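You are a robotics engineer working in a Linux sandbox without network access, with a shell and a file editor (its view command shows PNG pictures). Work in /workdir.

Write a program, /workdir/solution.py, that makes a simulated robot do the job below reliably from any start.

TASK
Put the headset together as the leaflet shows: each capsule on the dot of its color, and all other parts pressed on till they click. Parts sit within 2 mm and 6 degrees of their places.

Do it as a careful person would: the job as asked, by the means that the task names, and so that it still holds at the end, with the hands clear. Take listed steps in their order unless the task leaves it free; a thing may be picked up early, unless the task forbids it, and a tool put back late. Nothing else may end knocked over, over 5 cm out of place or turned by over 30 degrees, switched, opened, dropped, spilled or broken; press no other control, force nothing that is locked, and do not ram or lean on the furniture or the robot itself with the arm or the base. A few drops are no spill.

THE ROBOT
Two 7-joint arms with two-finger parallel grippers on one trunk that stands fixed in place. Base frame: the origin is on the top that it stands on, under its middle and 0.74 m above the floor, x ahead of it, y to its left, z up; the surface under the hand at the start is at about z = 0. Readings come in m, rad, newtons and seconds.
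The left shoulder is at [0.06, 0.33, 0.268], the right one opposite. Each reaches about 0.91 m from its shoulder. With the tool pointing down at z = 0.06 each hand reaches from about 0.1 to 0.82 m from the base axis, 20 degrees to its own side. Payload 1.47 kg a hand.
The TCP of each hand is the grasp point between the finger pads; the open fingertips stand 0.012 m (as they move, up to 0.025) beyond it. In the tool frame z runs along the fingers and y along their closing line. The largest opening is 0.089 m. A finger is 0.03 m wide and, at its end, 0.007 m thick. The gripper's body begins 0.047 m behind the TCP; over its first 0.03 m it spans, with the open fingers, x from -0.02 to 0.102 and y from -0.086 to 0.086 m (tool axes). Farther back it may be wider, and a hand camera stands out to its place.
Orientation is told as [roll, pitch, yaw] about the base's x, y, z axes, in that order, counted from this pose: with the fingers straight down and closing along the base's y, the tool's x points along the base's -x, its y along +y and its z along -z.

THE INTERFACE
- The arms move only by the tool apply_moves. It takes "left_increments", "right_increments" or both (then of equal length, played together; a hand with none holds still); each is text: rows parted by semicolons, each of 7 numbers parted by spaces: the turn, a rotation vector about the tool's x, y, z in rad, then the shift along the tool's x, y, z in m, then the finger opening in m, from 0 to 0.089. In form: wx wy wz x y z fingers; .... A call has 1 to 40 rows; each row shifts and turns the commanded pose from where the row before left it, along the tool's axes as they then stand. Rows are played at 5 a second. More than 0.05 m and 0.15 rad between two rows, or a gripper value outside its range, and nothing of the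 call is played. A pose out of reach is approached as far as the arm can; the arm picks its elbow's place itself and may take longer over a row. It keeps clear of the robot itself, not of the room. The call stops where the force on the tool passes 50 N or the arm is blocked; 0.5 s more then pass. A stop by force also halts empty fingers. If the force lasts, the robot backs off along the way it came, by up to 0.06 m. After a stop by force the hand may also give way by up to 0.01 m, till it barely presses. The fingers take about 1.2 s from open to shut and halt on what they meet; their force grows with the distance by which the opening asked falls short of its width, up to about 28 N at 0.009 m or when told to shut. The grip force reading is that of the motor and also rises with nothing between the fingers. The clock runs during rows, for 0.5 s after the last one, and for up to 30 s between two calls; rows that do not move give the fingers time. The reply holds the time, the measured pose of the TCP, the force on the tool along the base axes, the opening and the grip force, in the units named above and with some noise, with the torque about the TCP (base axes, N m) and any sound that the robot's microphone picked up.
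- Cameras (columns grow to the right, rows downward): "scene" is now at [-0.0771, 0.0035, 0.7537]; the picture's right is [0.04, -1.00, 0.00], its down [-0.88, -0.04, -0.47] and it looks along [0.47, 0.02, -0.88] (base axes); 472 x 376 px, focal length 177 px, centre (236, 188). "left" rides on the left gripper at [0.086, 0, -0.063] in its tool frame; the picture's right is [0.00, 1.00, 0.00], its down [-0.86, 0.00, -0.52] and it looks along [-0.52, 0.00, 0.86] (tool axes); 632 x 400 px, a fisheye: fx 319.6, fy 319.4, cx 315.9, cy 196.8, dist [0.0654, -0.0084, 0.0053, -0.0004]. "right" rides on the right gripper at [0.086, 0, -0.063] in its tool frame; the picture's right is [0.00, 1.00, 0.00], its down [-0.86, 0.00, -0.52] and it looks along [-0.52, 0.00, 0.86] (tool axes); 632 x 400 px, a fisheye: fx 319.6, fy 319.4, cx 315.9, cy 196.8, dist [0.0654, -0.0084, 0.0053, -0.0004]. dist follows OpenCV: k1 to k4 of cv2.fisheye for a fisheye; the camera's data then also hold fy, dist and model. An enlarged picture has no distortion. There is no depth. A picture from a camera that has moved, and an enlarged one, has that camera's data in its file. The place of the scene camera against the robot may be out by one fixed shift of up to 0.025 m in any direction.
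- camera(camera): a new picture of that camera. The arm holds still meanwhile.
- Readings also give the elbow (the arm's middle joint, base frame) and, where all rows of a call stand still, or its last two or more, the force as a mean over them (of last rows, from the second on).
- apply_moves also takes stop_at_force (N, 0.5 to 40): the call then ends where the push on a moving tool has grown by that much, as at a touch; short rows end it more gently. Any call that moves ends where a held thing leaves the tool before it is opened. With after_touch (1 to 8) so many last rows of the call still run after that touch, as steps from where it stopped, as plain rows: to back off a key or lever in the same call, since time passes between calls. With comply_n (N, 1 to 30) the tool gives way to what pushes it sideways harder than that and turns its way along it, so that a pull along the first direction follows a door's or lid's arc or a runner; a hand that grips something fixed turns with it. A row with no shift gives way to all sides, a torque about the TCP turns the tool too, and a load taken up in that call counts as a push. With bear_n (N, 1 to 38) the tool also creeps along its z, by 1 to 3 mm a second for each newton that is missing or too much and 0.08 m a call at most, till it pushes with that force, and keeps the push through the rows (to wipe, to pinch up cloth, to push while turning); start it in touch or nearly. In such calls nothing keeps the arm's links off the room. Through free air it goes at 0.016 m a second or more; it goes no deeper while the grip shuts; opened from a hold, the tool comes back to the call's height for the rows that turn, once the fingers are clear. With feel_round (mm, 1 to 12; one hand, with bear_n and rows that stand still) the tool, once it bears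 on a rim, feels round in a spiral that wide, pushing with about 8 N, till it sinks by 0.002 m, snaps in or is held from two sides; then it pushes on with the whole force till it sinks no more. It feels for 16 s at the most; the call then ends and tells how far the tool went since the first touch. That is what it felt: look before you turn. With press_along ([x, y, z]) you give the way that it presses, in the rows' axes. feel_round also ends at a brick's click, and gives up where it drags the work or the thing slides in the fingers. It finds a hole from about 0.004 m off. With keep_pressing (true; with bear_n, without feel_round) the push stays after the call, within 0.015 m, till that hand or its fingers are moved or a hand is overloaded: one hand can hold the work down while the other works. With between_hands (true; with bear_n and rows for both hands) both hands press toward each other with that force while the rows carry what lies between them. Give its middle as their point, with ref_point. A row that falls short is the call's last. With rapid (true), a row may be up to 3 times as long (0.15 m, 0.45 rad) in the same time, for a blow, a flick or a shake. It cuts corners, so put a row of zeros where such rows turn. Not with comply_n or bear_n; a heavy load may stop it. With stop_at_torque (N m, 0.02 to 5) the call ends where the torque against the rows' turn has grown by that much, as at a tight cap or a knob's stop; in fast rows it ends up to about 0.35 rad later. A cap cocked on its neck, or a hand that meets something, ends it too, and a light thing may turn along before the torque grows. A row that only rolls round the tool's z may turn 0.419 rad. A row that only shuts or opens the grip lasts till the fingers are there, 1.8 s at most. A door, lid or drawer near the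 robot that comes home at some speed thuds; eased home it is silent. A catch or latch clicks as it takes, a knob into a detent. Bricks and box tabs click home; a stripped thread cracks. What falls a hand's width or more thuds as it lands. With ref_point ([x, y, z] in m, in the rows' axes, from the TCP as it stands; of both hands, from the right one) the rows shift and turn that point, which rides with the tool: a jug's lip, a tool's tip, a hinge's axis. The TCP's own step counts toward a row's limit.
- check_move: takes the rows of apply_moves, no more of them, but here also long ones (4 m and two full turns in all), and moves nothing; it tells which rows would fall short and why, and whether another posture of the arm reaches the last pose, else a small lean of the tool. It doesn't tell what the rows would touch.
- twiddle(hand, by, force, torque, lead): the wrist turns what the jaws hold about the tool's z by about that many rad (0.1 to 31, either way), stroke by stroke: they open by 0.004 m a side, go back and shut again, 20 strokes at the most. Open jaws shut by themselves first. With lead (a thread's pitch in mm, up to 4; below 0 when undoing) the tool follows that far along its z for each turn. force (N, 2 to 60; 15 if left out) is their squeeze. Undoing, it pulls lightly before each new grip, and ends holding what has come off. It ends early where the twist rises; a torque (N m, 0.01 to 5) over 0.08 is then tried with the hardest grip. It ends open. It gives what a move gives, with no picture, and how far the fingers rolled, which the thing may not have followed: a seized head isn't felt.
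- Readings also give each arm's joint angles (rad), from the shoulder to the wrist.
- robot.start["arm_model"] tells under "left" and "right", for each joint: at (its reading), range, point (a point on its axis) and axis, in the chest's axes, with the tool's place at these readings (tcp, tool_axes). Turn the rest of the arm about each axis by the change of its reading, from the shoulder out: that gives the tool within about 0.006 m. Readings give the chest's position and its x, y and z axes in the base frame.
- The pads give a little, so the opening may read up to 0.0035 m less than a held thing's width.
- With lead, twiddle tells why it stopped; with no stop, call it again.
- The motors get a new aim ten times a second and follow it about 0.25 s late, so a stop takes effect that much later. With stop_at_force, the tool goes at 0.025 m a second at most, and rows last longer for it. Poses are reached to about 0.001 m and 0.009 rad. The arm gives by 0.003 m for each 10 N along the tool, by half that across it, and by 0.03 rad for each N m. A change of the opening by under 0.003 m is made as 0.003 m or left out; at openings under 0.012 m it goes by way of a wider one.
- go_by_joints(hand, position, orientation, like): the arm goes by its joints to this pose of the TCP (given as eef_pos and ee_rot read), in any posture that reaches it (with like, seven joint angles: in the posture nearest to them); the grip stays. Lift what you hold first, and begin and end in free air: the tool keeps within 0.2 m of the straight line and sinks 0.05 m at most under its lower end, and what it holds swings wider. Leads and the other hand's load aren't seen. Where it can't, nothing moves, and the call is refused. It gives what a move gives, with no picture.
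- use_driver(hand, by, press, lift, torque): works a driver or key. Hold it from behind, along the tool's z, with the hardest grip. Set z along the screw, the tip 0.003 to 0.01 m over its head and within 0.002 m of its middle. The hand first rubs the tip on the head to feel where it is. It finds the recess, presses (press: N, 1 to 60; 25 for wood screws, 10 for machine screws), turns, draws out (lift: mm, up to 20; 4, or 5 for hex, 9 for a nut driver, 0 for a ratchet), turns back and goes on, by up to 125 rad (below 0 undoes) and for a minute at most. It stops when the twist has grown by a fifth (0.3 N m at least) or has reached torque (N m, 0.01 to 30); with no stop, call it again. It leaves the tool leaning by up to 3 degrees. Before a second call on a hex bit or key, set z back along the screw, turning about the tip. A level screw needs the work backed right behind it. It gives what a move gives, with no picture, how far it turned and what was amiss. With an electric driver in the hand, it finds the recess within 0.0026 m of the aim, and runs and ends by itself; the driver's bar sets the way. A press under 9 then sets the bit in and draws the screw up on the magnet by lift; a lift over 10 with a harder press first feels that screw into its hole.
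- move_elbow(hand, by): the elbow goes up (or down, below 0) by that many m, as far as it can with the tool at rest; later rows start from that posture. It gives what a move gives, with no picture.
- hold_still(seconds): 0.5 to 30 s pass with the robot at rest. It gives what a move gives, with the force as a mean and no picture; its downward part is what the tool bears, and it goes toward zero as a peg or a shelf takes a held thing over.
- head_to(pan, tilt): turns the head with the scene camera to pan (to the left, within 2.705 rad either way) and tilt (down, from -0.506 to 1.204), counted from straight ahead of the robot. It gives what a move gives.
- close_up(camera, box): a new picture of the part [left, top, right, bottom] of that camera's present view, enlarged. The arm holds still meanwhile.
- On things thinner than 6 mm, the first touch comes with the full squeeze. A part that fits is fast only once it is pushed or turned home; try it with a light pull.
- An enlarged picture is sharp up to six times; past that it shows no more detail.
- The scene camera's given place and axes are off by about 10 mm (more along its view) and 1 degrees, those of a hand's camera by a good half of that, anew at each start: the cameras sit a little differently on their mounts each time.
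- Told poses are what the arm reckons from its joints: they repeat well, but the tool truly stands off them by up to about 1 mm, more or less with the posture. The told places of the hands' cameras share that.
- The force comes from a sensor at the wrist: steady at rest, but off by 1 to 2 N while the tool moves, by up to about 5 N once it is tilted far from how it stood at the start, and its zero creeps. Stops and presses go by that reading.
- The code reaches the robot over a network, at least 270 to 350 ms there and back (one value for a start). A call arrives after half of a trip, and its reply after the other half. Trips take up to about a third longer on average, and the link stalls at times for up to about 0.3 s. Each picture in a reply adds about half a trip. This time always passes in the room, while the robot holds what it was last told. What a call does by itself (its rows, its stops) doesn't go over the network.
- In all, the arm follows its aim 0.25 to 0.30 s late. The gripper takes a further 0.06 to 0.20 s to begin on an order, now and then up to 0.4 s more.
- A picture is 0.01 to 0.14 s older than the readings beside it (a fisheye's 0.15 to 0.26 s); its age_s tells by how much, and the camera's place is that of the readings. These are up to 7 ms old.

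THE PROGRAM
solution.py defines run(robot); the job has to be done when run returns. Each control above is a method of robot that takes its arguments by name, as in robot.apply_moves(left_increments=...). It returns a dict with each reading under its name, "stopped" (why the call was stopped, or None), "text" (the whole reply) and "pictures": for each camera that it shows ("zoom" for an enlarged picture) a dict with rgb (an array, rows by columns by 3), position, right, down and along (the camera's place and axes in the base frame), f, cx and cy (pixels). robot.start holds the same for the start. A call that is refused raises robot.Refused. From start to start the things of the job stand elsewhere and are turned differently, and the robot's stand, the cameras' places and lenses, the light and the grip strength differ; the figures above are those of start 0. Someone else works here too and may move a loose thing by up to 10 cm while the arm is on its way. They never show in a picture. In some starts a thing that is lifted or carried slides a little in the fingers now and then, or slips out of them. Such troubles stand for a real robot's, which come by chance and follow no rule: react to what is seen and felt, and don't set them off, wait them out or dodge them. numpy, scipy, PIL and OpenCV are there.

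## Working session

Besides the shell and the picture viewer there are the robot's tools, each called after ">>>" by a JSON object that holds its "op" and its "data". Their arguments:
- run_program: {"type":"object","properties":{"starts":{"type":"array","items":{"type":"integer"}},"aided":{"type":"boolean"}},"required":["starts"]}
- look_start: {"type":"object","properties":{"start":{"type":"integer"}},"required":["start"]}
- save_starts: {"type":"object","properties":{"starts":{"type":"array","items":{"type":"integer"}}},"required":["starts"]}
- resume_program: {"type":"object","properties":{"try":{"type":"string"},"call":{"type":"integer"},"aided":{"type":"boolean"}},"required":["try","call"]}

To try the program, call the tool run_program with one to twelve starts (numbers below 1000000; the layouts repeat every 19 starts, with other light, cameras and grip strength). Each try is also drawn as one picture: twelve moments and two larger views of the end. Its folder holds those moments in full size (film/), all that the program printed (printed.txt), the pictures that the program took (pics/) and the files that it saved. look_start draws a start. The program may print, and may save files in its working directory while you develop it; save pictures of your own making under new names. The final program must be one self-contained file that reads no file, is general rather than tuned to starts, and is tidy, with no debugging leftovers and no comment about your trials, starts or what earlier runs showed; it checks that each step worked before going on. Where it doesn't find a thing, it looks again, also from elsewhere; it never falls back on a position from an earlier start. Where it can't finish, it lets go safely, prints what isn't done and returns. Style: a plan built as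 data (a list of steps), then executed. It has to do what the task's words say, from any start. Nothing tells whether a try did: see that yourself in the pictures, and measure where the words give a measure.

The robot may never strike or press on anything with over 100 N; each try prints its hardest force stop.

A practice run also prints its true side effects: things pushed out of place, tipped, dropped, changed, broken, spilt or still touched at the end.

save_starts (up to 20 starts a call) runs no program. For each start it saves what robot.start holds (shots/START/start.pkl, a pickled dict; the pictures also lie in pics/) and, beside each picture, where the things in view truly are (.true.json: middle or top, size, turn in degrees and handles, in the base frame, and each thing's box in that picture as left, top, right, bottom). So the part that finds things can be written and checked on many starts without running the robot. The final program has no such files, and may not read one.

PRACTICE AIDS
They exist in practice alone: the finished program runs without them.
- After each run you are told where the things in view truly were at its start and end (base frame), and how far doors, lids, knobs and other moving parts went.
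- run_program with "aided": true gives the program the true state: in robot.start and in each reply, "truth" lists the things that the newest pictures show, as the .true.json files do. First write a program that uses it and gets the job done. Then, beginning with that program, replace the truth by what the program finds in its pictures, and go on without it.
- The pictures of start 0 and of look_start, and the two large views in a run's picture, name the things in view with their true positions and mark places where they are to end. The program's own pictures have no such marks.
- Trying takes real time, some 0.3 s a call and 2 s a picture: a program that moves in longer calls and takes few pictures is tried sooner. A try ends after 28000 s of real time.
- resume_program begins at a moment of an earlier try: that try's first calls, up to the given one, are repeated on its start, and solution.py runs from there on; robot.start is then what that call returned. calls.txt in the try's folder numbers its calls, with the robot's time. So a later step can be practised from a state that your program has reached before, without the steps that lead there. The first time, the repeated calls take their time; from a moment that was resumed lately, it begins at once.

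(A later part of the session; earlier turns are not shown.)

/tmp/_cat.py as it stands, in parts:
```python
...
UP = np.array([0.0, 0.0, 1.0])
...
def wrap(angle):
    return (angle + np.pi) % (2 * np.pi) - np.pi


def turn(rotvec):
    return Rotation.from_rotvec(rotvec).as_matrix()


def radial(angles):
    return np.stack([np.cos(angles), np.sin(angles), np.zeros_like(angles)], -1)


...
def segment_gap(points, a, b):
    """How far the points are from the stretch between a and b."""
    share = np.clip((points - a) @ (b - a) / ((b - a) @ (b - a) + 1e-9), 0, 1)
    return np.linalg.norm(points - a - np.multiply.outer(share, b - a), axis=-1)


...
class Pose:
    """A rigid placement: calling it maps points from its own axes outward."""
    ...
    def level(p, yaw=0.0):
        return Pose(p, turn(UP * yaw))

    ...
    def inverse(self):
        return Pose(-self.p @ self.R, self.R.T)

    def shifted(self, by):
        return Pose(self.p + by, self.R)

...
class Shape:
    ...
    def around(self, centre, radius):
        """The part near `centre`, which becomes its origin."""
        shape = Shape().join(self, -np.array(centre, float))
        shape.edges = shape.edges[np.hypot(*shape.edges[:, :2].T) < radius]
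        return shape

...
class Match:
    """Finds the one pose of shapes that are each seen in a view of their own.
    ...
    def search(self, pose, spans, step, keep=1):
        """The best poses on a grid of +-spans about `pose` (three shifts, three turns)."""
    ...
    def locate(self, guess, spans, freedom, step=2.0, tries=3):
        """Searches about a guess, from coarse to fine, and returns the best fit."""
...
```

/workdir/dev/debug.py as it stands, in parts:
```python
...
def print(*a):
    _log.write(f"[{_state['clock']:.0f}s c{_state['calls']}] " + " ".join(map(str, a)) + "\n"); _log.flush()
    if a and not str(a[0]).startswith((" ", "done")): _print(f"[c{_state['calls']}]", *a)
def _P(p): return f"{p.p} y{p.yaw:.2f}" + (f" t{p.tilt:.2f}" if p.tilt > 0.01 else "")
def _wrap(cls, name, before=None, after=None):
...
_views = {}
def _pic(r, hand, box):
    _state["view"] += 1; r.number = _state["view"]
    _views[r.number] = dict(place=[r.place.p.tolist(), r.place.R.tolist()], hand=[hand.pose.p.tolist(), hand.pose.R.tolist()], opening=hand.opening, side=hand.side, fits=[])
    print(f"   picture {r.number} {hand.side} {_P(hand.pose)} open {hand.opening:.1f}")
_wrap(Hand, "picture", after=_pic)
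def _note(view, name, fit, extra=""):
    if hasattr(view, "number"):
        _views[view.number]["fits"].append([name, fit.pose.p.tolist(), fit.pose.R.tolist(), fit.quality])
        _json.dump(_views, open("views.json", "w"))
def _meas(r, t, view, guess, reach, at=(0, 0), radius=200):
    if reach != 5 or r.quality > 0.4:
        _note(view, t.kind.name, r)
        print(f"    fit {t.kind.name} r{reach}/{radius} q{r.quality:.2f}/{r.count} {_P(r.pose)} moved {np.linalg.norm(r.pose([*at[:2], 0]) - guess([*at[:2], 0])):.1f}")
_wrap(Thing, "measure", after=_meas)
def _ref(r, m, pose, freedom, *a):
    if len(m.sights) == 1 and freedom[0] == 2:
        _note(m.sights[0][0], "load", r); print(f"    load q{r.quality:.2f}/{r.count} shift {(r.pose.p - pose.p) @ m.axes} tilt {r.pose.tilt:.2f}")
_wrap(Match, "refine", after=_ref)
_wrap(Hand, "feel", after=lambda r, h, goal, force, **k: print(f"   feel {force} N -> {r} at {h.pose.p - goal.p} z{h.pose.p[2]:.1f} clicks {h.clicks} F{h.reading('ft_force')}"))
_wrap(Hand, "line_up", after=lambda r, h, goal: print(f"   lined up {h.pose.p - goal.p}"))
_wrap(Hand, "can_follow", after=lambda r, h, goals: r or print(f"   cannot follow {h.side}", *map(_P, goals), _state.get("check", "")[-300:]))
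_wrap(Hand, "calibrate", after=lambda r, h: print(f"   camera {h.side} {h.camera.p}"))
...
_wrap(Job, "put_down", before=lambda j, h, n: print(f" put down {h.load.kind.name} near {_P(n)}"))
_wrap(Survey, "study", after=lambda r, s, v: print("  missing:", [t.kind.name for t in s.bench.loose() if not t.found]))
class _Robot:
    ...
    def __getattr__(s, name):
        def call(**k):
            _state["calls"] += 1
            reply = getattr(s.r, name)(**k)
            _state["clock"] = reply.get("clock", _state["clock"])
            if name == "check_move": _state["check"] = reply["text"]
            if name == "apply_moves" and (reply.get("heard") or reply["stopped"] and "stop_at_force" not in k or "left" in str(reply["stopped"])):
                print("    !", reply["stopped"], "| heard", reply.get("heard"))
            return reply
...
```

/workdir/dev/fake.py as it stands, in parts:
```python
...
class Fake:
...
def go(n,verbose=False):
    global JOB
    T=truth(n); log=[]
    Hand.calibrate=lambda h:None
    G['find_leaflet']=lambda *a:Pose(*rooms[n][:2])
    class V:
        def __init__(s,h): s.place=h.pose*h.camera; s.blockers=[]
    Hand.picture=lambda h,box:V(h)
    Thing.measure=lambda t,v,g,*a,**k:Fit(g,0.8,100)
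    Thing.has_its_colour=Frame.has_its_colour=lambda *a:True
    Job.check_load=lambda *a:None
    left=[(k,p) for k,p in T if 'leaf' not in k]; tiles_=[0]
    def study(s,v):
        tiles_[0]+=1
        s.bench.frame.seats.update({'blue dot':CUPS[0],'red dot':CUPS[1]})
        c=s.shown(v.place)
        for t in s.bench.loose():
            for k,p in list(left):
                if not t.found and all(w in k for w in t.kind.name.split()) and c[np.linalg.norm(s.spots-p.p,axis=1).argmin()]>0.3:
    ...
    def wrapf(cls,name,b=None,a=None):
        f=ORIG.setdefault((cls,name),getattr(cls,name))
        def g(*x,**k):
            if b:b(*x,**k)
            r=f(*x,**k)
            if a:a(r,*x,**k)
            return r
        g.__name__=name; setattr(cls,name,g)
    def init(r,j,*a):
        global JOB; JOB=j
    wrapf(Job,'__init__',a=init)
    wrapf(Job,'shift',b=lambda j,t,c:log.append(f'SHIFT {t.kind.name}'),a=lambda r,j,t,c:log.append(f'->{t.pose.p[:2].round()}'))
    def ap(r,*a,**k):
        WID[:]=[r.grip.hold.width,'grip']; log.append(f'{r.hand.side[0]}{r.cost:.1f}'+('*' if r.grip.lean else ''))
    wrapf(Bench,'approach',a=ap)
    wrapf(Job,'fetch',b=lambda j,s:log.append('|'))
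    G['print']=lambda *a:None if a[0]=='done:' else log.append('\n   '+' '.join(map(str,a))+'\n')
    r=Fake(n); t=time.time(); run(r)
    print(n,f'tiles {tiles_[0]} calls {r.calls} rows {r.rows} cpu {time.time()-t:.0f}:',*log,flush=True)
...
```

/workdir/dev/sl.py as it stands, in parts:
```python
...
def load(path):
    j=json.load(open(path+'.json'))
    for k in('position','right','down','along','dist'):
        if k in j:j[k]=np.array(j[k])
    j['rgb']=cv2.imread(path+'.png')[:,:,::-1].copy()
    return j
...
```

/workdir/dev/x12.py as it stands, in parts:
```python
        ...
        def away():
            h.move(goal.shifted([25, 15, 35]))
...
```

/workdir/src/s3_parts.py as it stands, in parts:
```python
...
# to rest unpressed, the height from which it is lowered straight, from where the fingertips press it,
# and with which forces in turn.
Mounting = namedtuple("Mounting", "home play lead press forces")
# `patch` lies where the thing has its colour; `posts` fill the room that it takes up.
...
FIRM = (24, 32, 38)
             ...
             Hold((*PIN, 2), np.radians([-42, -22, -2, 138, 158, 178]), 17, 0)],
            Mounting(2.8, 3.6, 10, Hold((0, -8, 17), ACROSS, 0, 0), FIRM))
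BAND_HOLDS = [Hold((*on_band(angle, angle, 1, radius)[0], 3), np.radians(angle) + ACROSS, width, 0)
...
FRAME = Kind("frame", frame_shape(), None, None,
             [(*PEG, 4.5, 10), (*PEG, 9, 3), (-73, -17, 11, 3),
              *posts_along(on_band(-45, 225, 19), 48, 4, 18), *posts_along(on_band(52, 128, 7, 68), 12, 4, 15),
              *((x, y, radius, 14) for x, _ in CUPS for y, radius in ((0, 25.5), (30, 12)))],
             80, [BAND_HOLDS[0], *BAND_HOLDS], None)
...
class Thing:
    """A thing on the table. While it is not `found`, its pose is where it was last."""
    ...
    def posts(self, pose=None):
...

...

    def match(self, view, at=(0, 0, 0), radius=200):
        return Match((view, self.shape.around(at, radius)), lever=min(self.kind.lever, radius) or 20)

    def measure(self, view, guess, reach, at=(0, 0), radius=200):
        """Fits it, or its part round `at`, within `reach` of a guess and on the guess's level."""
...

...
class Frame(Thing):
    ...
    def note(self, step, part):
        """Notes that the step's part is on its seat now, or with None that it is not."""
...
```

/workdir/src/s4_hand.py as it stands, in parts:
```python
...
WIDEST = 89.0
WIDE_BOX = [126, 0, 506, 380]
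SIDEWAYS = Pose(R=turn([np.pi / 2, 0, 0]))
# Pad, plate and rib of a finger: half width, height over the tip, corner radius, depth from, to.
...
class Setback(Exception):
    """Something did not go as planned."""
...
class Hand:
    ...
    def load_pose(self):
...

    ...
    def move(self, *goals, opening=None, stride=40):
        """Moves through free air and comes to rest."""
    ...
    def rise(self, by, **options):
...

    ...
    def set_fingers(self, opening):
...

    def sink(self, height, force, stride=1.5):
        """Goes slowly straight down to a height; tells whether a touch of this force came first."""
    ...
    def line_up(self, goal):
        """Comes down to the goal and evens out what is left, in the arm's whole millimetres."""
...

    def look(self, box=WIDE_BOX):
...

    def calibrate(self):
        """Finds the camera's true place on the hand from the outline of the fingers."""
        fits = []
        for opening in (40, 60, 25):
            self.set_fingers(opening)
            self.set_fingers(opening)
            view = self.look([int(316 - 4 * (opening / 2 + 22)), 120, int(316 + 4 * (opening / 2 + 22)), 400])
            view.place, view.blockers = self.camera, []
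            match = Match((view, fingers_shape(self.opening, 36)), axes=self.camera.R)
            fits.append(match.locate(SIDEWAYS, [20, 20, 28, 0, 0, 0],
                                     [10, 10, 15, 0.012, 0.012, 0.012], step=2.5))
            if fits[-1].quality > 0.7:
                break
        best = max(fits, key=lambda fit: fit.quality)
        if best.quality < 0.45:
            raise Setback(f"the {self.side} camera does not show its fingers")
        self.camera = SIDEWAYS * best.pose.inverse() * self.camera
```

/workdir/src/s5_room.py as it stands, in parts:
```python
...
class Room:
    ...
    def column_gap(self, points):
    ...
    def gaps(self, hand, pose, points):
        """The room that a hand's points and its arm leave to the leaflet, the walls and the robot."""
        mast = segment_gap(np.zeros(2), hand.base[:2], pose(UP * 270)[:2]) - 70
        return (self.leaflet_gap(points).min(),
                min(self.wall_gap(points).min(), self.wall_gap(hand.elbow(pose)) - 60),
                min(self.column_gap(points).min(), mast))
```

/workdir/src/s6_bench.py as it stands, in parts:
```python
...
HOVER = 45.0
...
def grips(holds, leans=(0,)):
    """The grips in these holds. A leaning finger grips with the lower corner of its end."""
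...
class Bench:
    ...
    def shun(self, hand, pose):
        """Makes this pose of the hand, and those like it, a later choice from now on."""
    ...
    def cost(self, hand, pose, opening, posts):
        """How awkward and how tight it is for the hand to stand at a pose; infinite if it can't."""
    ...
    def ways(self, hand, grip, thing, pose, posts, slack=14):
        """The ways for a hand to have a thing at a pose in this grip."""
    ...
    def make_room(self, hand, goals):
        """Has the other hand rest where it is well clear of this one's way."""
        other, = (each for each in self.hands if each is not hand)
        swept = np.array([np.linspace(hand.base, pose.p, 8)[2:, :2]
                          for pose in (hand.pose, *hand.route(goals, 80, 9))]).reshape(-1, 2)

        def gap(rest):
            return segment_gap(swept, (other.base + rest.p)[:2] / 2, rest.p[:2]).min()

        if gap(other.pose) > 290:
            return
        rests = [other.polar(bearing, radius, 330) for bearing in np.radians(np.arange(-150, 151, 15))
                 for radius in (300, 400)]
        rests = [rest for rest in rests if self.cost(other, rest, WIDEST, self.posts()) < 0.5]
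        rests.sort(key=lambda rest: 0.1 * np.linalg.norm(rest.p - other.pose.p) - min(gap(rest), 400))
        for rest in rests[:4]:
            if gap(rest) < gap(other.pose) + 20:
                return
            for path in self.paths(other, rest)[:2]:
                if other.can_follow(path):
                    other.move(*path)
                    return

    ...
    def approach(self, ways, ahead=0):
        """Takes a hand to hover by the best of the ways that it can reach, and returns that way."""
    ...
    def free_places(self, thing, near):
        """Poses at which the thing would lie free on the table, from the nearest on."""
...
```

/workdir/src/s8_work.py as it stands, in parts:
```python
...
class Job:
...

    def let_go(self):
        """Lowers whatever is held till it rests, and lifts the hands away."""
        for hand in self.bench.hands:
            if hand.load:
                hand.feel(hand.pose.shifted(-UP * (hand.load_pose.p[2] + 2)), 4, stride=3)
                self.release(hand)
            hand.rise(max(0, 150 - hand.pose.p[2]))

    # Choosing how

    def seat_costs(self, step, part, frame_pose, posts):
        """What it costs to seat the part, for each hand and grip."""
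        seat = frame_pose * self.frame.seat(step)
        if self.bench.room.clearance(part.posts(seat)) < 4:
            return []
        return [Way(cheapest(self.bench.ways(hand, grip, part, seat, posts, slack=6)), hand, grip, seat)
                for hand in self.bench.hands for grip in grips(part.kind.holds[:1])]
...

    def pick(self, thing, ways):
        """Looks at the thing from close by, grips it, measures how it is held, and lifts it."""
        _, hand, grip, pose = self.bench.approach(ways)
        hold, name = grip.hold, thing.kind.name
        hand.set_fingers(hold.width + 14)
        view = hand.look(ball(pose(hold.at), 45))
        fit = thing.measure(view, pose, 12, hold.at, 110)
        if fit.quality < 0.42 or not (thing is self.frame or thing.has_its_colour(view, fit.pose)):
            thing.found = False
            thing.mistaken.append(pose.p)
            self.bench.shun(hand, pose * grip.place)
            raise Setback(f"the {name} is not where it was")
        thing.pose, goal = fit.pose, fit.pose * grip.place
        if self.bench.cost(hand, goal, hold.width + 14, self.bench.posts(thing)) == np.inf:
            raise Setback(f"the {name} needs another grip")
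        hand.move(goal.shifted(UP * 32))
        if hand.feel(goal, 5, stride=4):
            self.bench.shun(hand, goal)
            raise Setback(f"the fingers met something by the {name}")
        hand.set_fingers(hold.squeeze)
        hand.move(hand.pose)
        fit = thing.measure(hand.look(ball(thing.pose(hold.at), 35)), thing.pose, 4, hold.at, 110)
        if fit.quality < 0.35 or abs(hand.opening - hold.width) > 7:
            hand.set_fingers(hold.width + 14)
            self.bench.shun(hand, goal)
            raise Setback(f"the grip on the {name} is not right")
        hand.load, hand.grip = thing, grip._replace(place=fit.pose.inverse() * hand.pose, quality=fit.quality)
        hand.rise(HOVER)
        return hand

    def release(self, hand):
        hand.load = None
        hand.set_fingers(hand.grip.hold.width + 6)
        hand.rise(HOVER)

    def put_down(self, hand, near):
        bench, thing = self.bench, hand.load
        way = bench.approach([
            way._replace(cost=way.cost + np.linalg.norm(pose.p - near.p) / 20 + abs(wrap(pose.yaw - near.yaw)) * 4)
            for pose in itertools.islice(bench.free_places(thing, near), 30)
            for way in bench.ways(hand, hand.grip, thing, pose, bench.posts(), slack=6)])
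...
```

View /tmp/a.png

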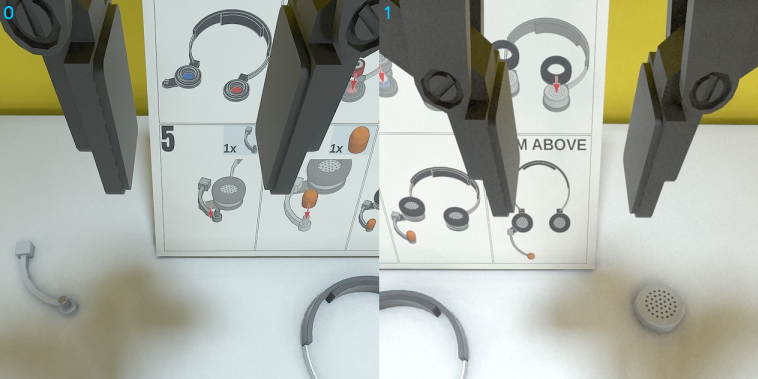

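```bash
cd /workdir; cat > dev/ed.py <<'E'
def sub(f,a,b,n=1):
    f=f if '/' in f else '/workdir/src/'+f
    s=open(f).read(); assert a in s,(f,a); open(f,'w').write(s.replace(a,b) if n==0 else s.replace(a,b,n))
def between(f,a,b,new):
    f=f if '/' in f else '/workdir/src/'+f
    s=open(f).read(); i=s.index(a); j=s.index(b,i) if b else len(s); open(f,'w').write(s[:i]+new+s[j:])
E
cd dev; python3 - <<'E'
from ed import *
sub('s4_hand.py',"[int(316 - 4 * (opening / 2 + 22)), 120, int(316 + 4 * (opening / 2 + 22)), 400]","FINGER_BOX")
sub('s4_hand.py',"WIDE_BOX = [126, 0, 506, 380]\n","WIDE_BOX, FINGER_BOX = [126, 0, 506, 380], [156, 80, 476, 400]\n")
sub('s4_hand.py',"(40, 60, 25)","(40, 52, 25)")
between('s8_work.py','    def let_go','    # Choosing','''    def let_go(self):
        """Lowers whatever is held till it rests, and lifts the hands away."""
        for hand in self.bench.hands:
            if hand.load:
                hand.sink(hand.grip.place.p[2] - 2, 4, stride=3)
                self.release(hand)
            hand.rise(max(0, 150 - hand.pose.p[2]))

''')
between('s8_work.py','    def pick(self',None,'''    def pick(self, thing, ways):
        """Looks at the thing from close by, grips it, measures how it is held, and lifts it."""
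        _, hand, grip, pose = self.bench.approach(ways)
        hold, name = grip.hold, thing.kind.name
        hand.set_fingers(hold.width + 14)
        fit = thing.measure(hand.look(), pose, 12, hold.at)
        if fit.quality < 0.45:
            thing.found = False
            thing.mistaken.append(pose.p)
            self.bench.shun(hand, pose * grip.place)
            raise Setback(f"the {name} is not where it was")
        thing.pose, goal = fit.pose, fit.pose * grip.place
        if self.bench.cost(hand, goal, hold.width + 14, self.bench.posts(thing)) == np.inf:
            raise Setback(f"the {name} needs another grip")
        hand.move(goal.shifted(UP * 32))
        if hand.sink(goal.p[2], 5, stride=4):
            self.bench.shun(hand, goal)
            raise Setback(f"the fingers met something by the {name}")
        hand.set_fingers(hold.squeeze)
        hand.set_fingers(hold.squeeze)
        fit = thing.measure(hand.look(), thing.pose, 4, hold.at)
        if fit.quality < 0.35 or abs(hand.opening - hold.width) > 7:
            hand.set_fingers(hold.width + 14)
            self.bench.shun(hand, goal)
            raise Setback(f"the grip on the {name} is not right")
        hand.load, hand.grip = thing, grip._replace(place=fit.pose.inverse() * hand.pose, quality=fit.quality)
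        hand.rise(HOVER)
        return hand

    def release(self, hand):
        hand.load = None
        hand.set_fingers(hand.grip.hold.width + 6)
        hand.rise(HOVER)

    def put_down(self, hand, near):
        bench, thing = self.bench, hand.load
        way = bench.approach([
            way._replace(cost=way.cost + np.linalg.norm(pose.p - near.p) / 20 + abs(wrap(pose.yaw - near.yaw)) * 4)
            for pose in itertools.islice(bench.free_places(thing, near), 30)
            for way in bench.ways(hand, hand.grip, thing, pose, bench.posts(), slack=6)])
        goal = way.pose * hand.grip.place
        hand.sink(goal.p[2] - 1, 4, stride=2.5)
        if hand.load_pose.p[2] > 12:
            bench.shun(hand, goal)
            raise Setback(f"something lies where the {thing.kind.name} was to go")
        thing.pose = way.pose
        self.release(hand)

    def held_pose(self, hand, view):
        """Where the picture shows the held part, which may droop a little about the pads."""
        part, pivot = hand.load, Pose(hand.load.kind.mounting.pivot)
        match = Match((view, part.shape.around(pivot.p, 200)), axes=turn(UP * hand.pose.yaw))
        guess, long = hand.load_pose * pivot, part.kind.lever > 0
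        fit = match.locate(guess, [0, 0, 0, 0, 0.2 * long, 0], [2, 2, 0, 0, 0.05 * long, 0.03 * long], 0.6, 1)
        if (np.linalg.norm(fit.pose.p - guess.p) > 1.0 or fit.pose.tilt > 0.15
                or fit.quality < 0.6 * hand.grip.quality):
            raise Setback(f"the {part.kind.name} has slid in the fingers")
        return fit.pose * pivot.inverse()

    def inspect(self, view, seat):
        """Measures where the frame lies, and checks the part that was last put on this seat."""
        frame = self.frame
        fit = frame.measure(view, frame.pose, 10, frame.seats[seat])
        if fit.quality < 0.4:
            frame.found = False
            raise Setback("the frame is not where it was")
        frame.pose = fit.pose
        for step, part in [item for item in frame.parts.items() if item[0].seat == seat][-1:]:
            if not part.clicked:
                self.check_part(view, step, part)

    def check_part(self, view, step, part):
        seat = self.frame.pose * self.frame.seat(step)
        view.blockers.append((FRAME.shape, self.frame.pose))
        fit = part.measure(view, seat.shifted(UP * bool(step.kind.mounting.forces)), 4)
        view.blockers.pop()
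        if fit.quality < 0.35 or math.hypot(*(fit.pose.p - seat.p)[:2]) > 2.5:
            part.pose, part.found = Pose.level(seat.p * [1, 1, 0]), False
            self.frame.note(step, None)
            self.done.discard(step)
            raise Setback(f"the {part.kind.name} is not on the {step.seat}")

    def place(self, hand, step):
        """Lowers the held part onto its seat, and lets go if it went down as far as it should."""
        bench, frame, part, mounting = self.bench, self.frame, hand.load, step.kind.mounting
        for nudge in (0, 0, 0.9, -0.9):
            seat = frame.pose * frame.seat(step)
            way = bench.approach(bench.ways(hand, hand.grip, part, seat, bench.posts(), slack=6), ahead=30)
            view = hand.look()
            held = self.held_pose(hand, view)
            view.blockers.append((part.shape, held))
            self.inspect(view, step.seat)
            local = frame.measure(view, frame.pose, 1, frame.seats[step.seat], part.own_posts[0, 2] + 6).pose
            target = local * frame.seat(step) * seat.inverse() * way.pose
            goal = target * Pose.level([*held.p[:2], hand.load_pose.p[2]], held.yaw).inverse() * hand.pose
            goal = Pose.level(goal.p + nudge * radial(goal.yaw), goal.yaw)
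            hand.line_up(goal.shifted(UP * mounting.lead))
            hand.sink(goal.p[2] + 0.8 * bool(mounting.forces), 4)
            if self.height_of_load(hand) - target.p[2] < mounting.play:
                frame.note(step, part)
                self.release(hand)
                return
            hand.rise(HOVER)
        bench.shun(hand, goal)
        raise Setback(f"the {part.kind.name} does not go onto the {step.seat}")

    def height_of_load(self, hand):
        """How high the held part is; a soft one gives no touch, but rides up in its light grip."""
        hold = hand.grip.hold
        if hold.width - hold.squeeze > 5:
            return hand.load_pose.p[2]
        pose, = hand.load.match(hand.look()).search(hand.load_pose.shifted(UP * 7), [1, 1, 9, 0, 0, 0], 0.5)
        return pose.p[2]

    def press(self, step):
        """Checks the part on its seat and, if it is one that clicks, presses until it does."""
        bench, frame, part, mounting = self.bench, self.frame, self.frame.parts[step], step.kind.mounting
        seat = frame.pose * frame.seat(step)
        _, hand, grip, pose = bench.approach(
            [way for hand in bench.hands for grip in grips([mounting.press])
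             for way in bench.ways(hand, grip, part, seat, bench.posts(), slack=0)], ahead=30)
        hand.set_fingers(mounting.press.squeeze)
        self.inspect(hand.look(), step.seat)
        if not mounting.forces:
            return
        goal, clicks = frame.pose * frame.seat(step) * seat.inverse() * pose * grip.place, hand.clicks
        hand.move(goal.shifted(UP * 20), goal, stride=10)
        for force in mounting.forces:
            hand.sink(goal.p[2] - 10 - 0.5 * force, force)
            if hand.clicks > clicks:
                part.clicked = True
                frame.note(step, part)
                break
        hand.rise(HOVER)
        if not part.clicked:
            bench.shun(hand, goal)
            raise Setback(f"the {part.kind.name} has not clicked")


''')
sub('s3_parts.py','"home play lead press forces")','"home play lead press forces pivot", defaults=[(0, 0, 0)])')
sub('s3_parts.py','# and with which forces in turn.','# with which forces in turn, and the point between the pads about which it droops.')
sub('s3_parts.py','ACROSS, 0, 0), FIRM))','ACROSS, 0, 0), FIRM, (0, -4.5, 7.8)))')
sub('s3_parts.py','radius=200','radius=250',0)
# other arm's base
sub('s5_room.py','''        mast = segment_gap(np.zeros(2), hand.base[:2], pose(UP * 270)[:2]) - 70
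''','''        wrist = pose(UP * 270)[:2]
        mast = segment_gap(np.zeros(2), hand.base[:2], wrist) - 70
        shoulder = np.linalg.norm(wrist - hand.base[:2] * [1, -1]) - 210
''')
sub('s5_room.py',"min(self.column_gap(points).min(), mast))","min(self.column_gap(points).min(), mast, shoulder))")
sub('s6_bench.py',"np.arange(-150, 151, 15)","np.arange(-120, 121, 15)")
sub('s6_bench.py',"for rest in rests[:4]:","for rest in rests:")
d='/workdir/dev/debug.py'
sub(d,'def _pic(r, hand, box):','def _pic(r, hand, box=0):'); sub(d,'_wrap(Hand, "picture"','_wrap(Hand, "look"')
sub(d,'''_wrap(Hand, "feel", after=lambda r, h, goal, force, **k: print(f"   feel {force} N -> {r} at {h.pose.p - goal.p} z{h.pose.p[2]:.1f}''','''_wrap(Job, "height_of_load", after=lambda r, j, h: print(f"   height {r:.1f} (by hand {h.load_pose.p[2]:.1f})"))
_wrap(Hand, "sink", after=lambda r, h, z, force, **k: print(f"   sink {force} N -> {r} at {h.pose.p[2] - z:.1f} {h.pose.p}''')
sub(d,'radius=200','radius=250')
sub(d,'''    if reach != 5 or r.quality > 0.4:''','''    if reach != 5:''')
sub(d,'''_wrap(Survey, "study"''','''def _adopt(r, s, view, t, guesses, least):
    if t.found:
        f = _measure(t, view, t.pose, 1); _note(view, t.kind.name, f); print(f"    {'kept' if least < .5 else 'found'} {t.kind.name} q{f.quality:.2f} {_P(t.pose)}")
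    elif least < .5: print(f"    lost {t.kind.name}")
_wrap(Survey, "adopt", after=_adopt)
_wrap(Survey, "study"''')
sub(d,'_wrap(Thing, "measure"','_measure = Thing.measure\n_wrap(Thing, "measure"')
sub(d,'''print(f"    load q{r.quality:.2f}/{r.count} shift {(r.pose.p - pose.p) @ m.axes} tilt {r.pose.tilt:.2f}")''','''print(f"    load q{r.quality:.2f}/{r.count} shift {(r.pose.p - pose.p) @ m.axes} tilt {r.pose.tilt:.2f}")''')
sub(d,'''print("    !", reply["stopped"], "| heard", reply.get("heard"))''','''print("    !", str(reply["stopped"]).split("; the comm")[0][15:], "| heard", reply.get("heard"))''')
sub(d,'''print(f"   cannot follow {h.side}", *map(_P, goals), _state.get("check", "")[-300:])''','''print(f"   cannot follow {h.side}", _P(goals[-1]), len(goals), _state.get("check", "")[:200])''')
f='/workdir/dev/fake.py'
sub(f,"Hand.picture=lambda h,box:V(h)","Hand.look=lambda h,box=0:V(h)")
sub(f,"Job.check_load=lambda *a:None","Job.held_pose=lambda j,h,v:h.load_pose; Job.height_of_load=lambda j,h:h.load_pose.p[2]")
sub(f,"    wrapf(Job,'fetch'","    wrapf(Bench,'paths',a=lambda r,b,h,g:r or log.append(f'[nopath {h.side[0]} {h.pose.p.round()} {g.p.round()} y{g.yaw:.1f}]' if 'V' in os.environ else 'x'))\n    wrapf(Job,'fetch'")
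E
V=1 python3 fake.py 2 4 8 | cut -c1-900
```

```text
2 tiles 4 calls 143 rows 982 cpu 9: | l2.4 l0.0 l0.0 | l0.0 l0.0 l0.0 | l0.0 l0.0 l0.0 | l0.0 l0.0 l0.0 | l0.8 l0.4 l0.1 | r0.0 r0.3 r0.0 | l1.0 l2.2 l1.7 | l0.2 l1.4 l1.2
4 tiles 4 calls 187 rows 1319 cpu 17: | l0.2 l0.1 l0.1 | l0.1 l0.1 l0.1 | SHIFT grille l1.7* l0.8* ->[212. 126.] l0.0 l0.0 l0.0 | r0.8 r0.1 r0.1 | l0.0 l0.3 l0.0 | SHIFT cushion r1.9* r1.6* ->[ 271. -191.] r0.0 r0.4 r0.1 | SHIFT boom l0.8* l0.8* ->[274. 370.] l1.0 l1.6 l1.3 | l3.8 [nopath l [ 61. -62.  74.] [139.  36.  87.] y2.8] [nopath l [ 61. -62.  74.] [148.  49.  87.] y2.3] [nopath l [ 61. -62.  74.] [137.  29.  87.] y3.0] [nopath l [ 61. -62.  74.] [142.  43.  87.] y2.5] 
   setback at foam onto the pin: no hand gets there
 l4.1 | l2.0 l1.7 r0.0
8 tiles 4 calls 164 rows 1139 cpu 16: | SHIFT blue capsule r1.1* r0.8* ->[ 236. -166.] r0.1 r0.0 r0.0 | l0.2 l0.3 l0.1 | l0.9 l0.1 l0.1 | l0.2 l0.2 l0.1 | SHIFT cushion [nopath l [219. -28.  78.] [ 25. 210.  72.] y0.8] l3.3* l1.6* ->[228. 173.] l0.2 l0.3 l0.0 | r0.0 r0.3 r0.0 | l1.0 l1.9 l1.7 | r0.0 r2.3 r2.1
```

```bash
cd /workdir; ls; wc -l src/*; cat build.sh
```

```text
build.sh
dev
mont.py
pics
runs
shots
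solution.py
src
start0
tab.py
xlib.py
  233 src/s1_geom.py
  223 src/s2_fit.py
  177 src/s3_parts.py
  237 src/s4_hand.py
   87 src/s5_room.py
  156 src/s6_bench.py
   82 src/s7_survey.py
  262 src/s8_work.py
   44 src/s9_plan.py
 1501 total
#!/bin/bash
cd /workdir
if [ "$1" = final ]; then cat src/s*.py > solution.py; else cat src/s*.py dev/debug.py $@ > solution.py; fi
python3 -m pyflakes solution.py 2>/dev/null; python3 -c "import ast;ast.parse(open('solution.py').read())"; wc -l solution.py
```

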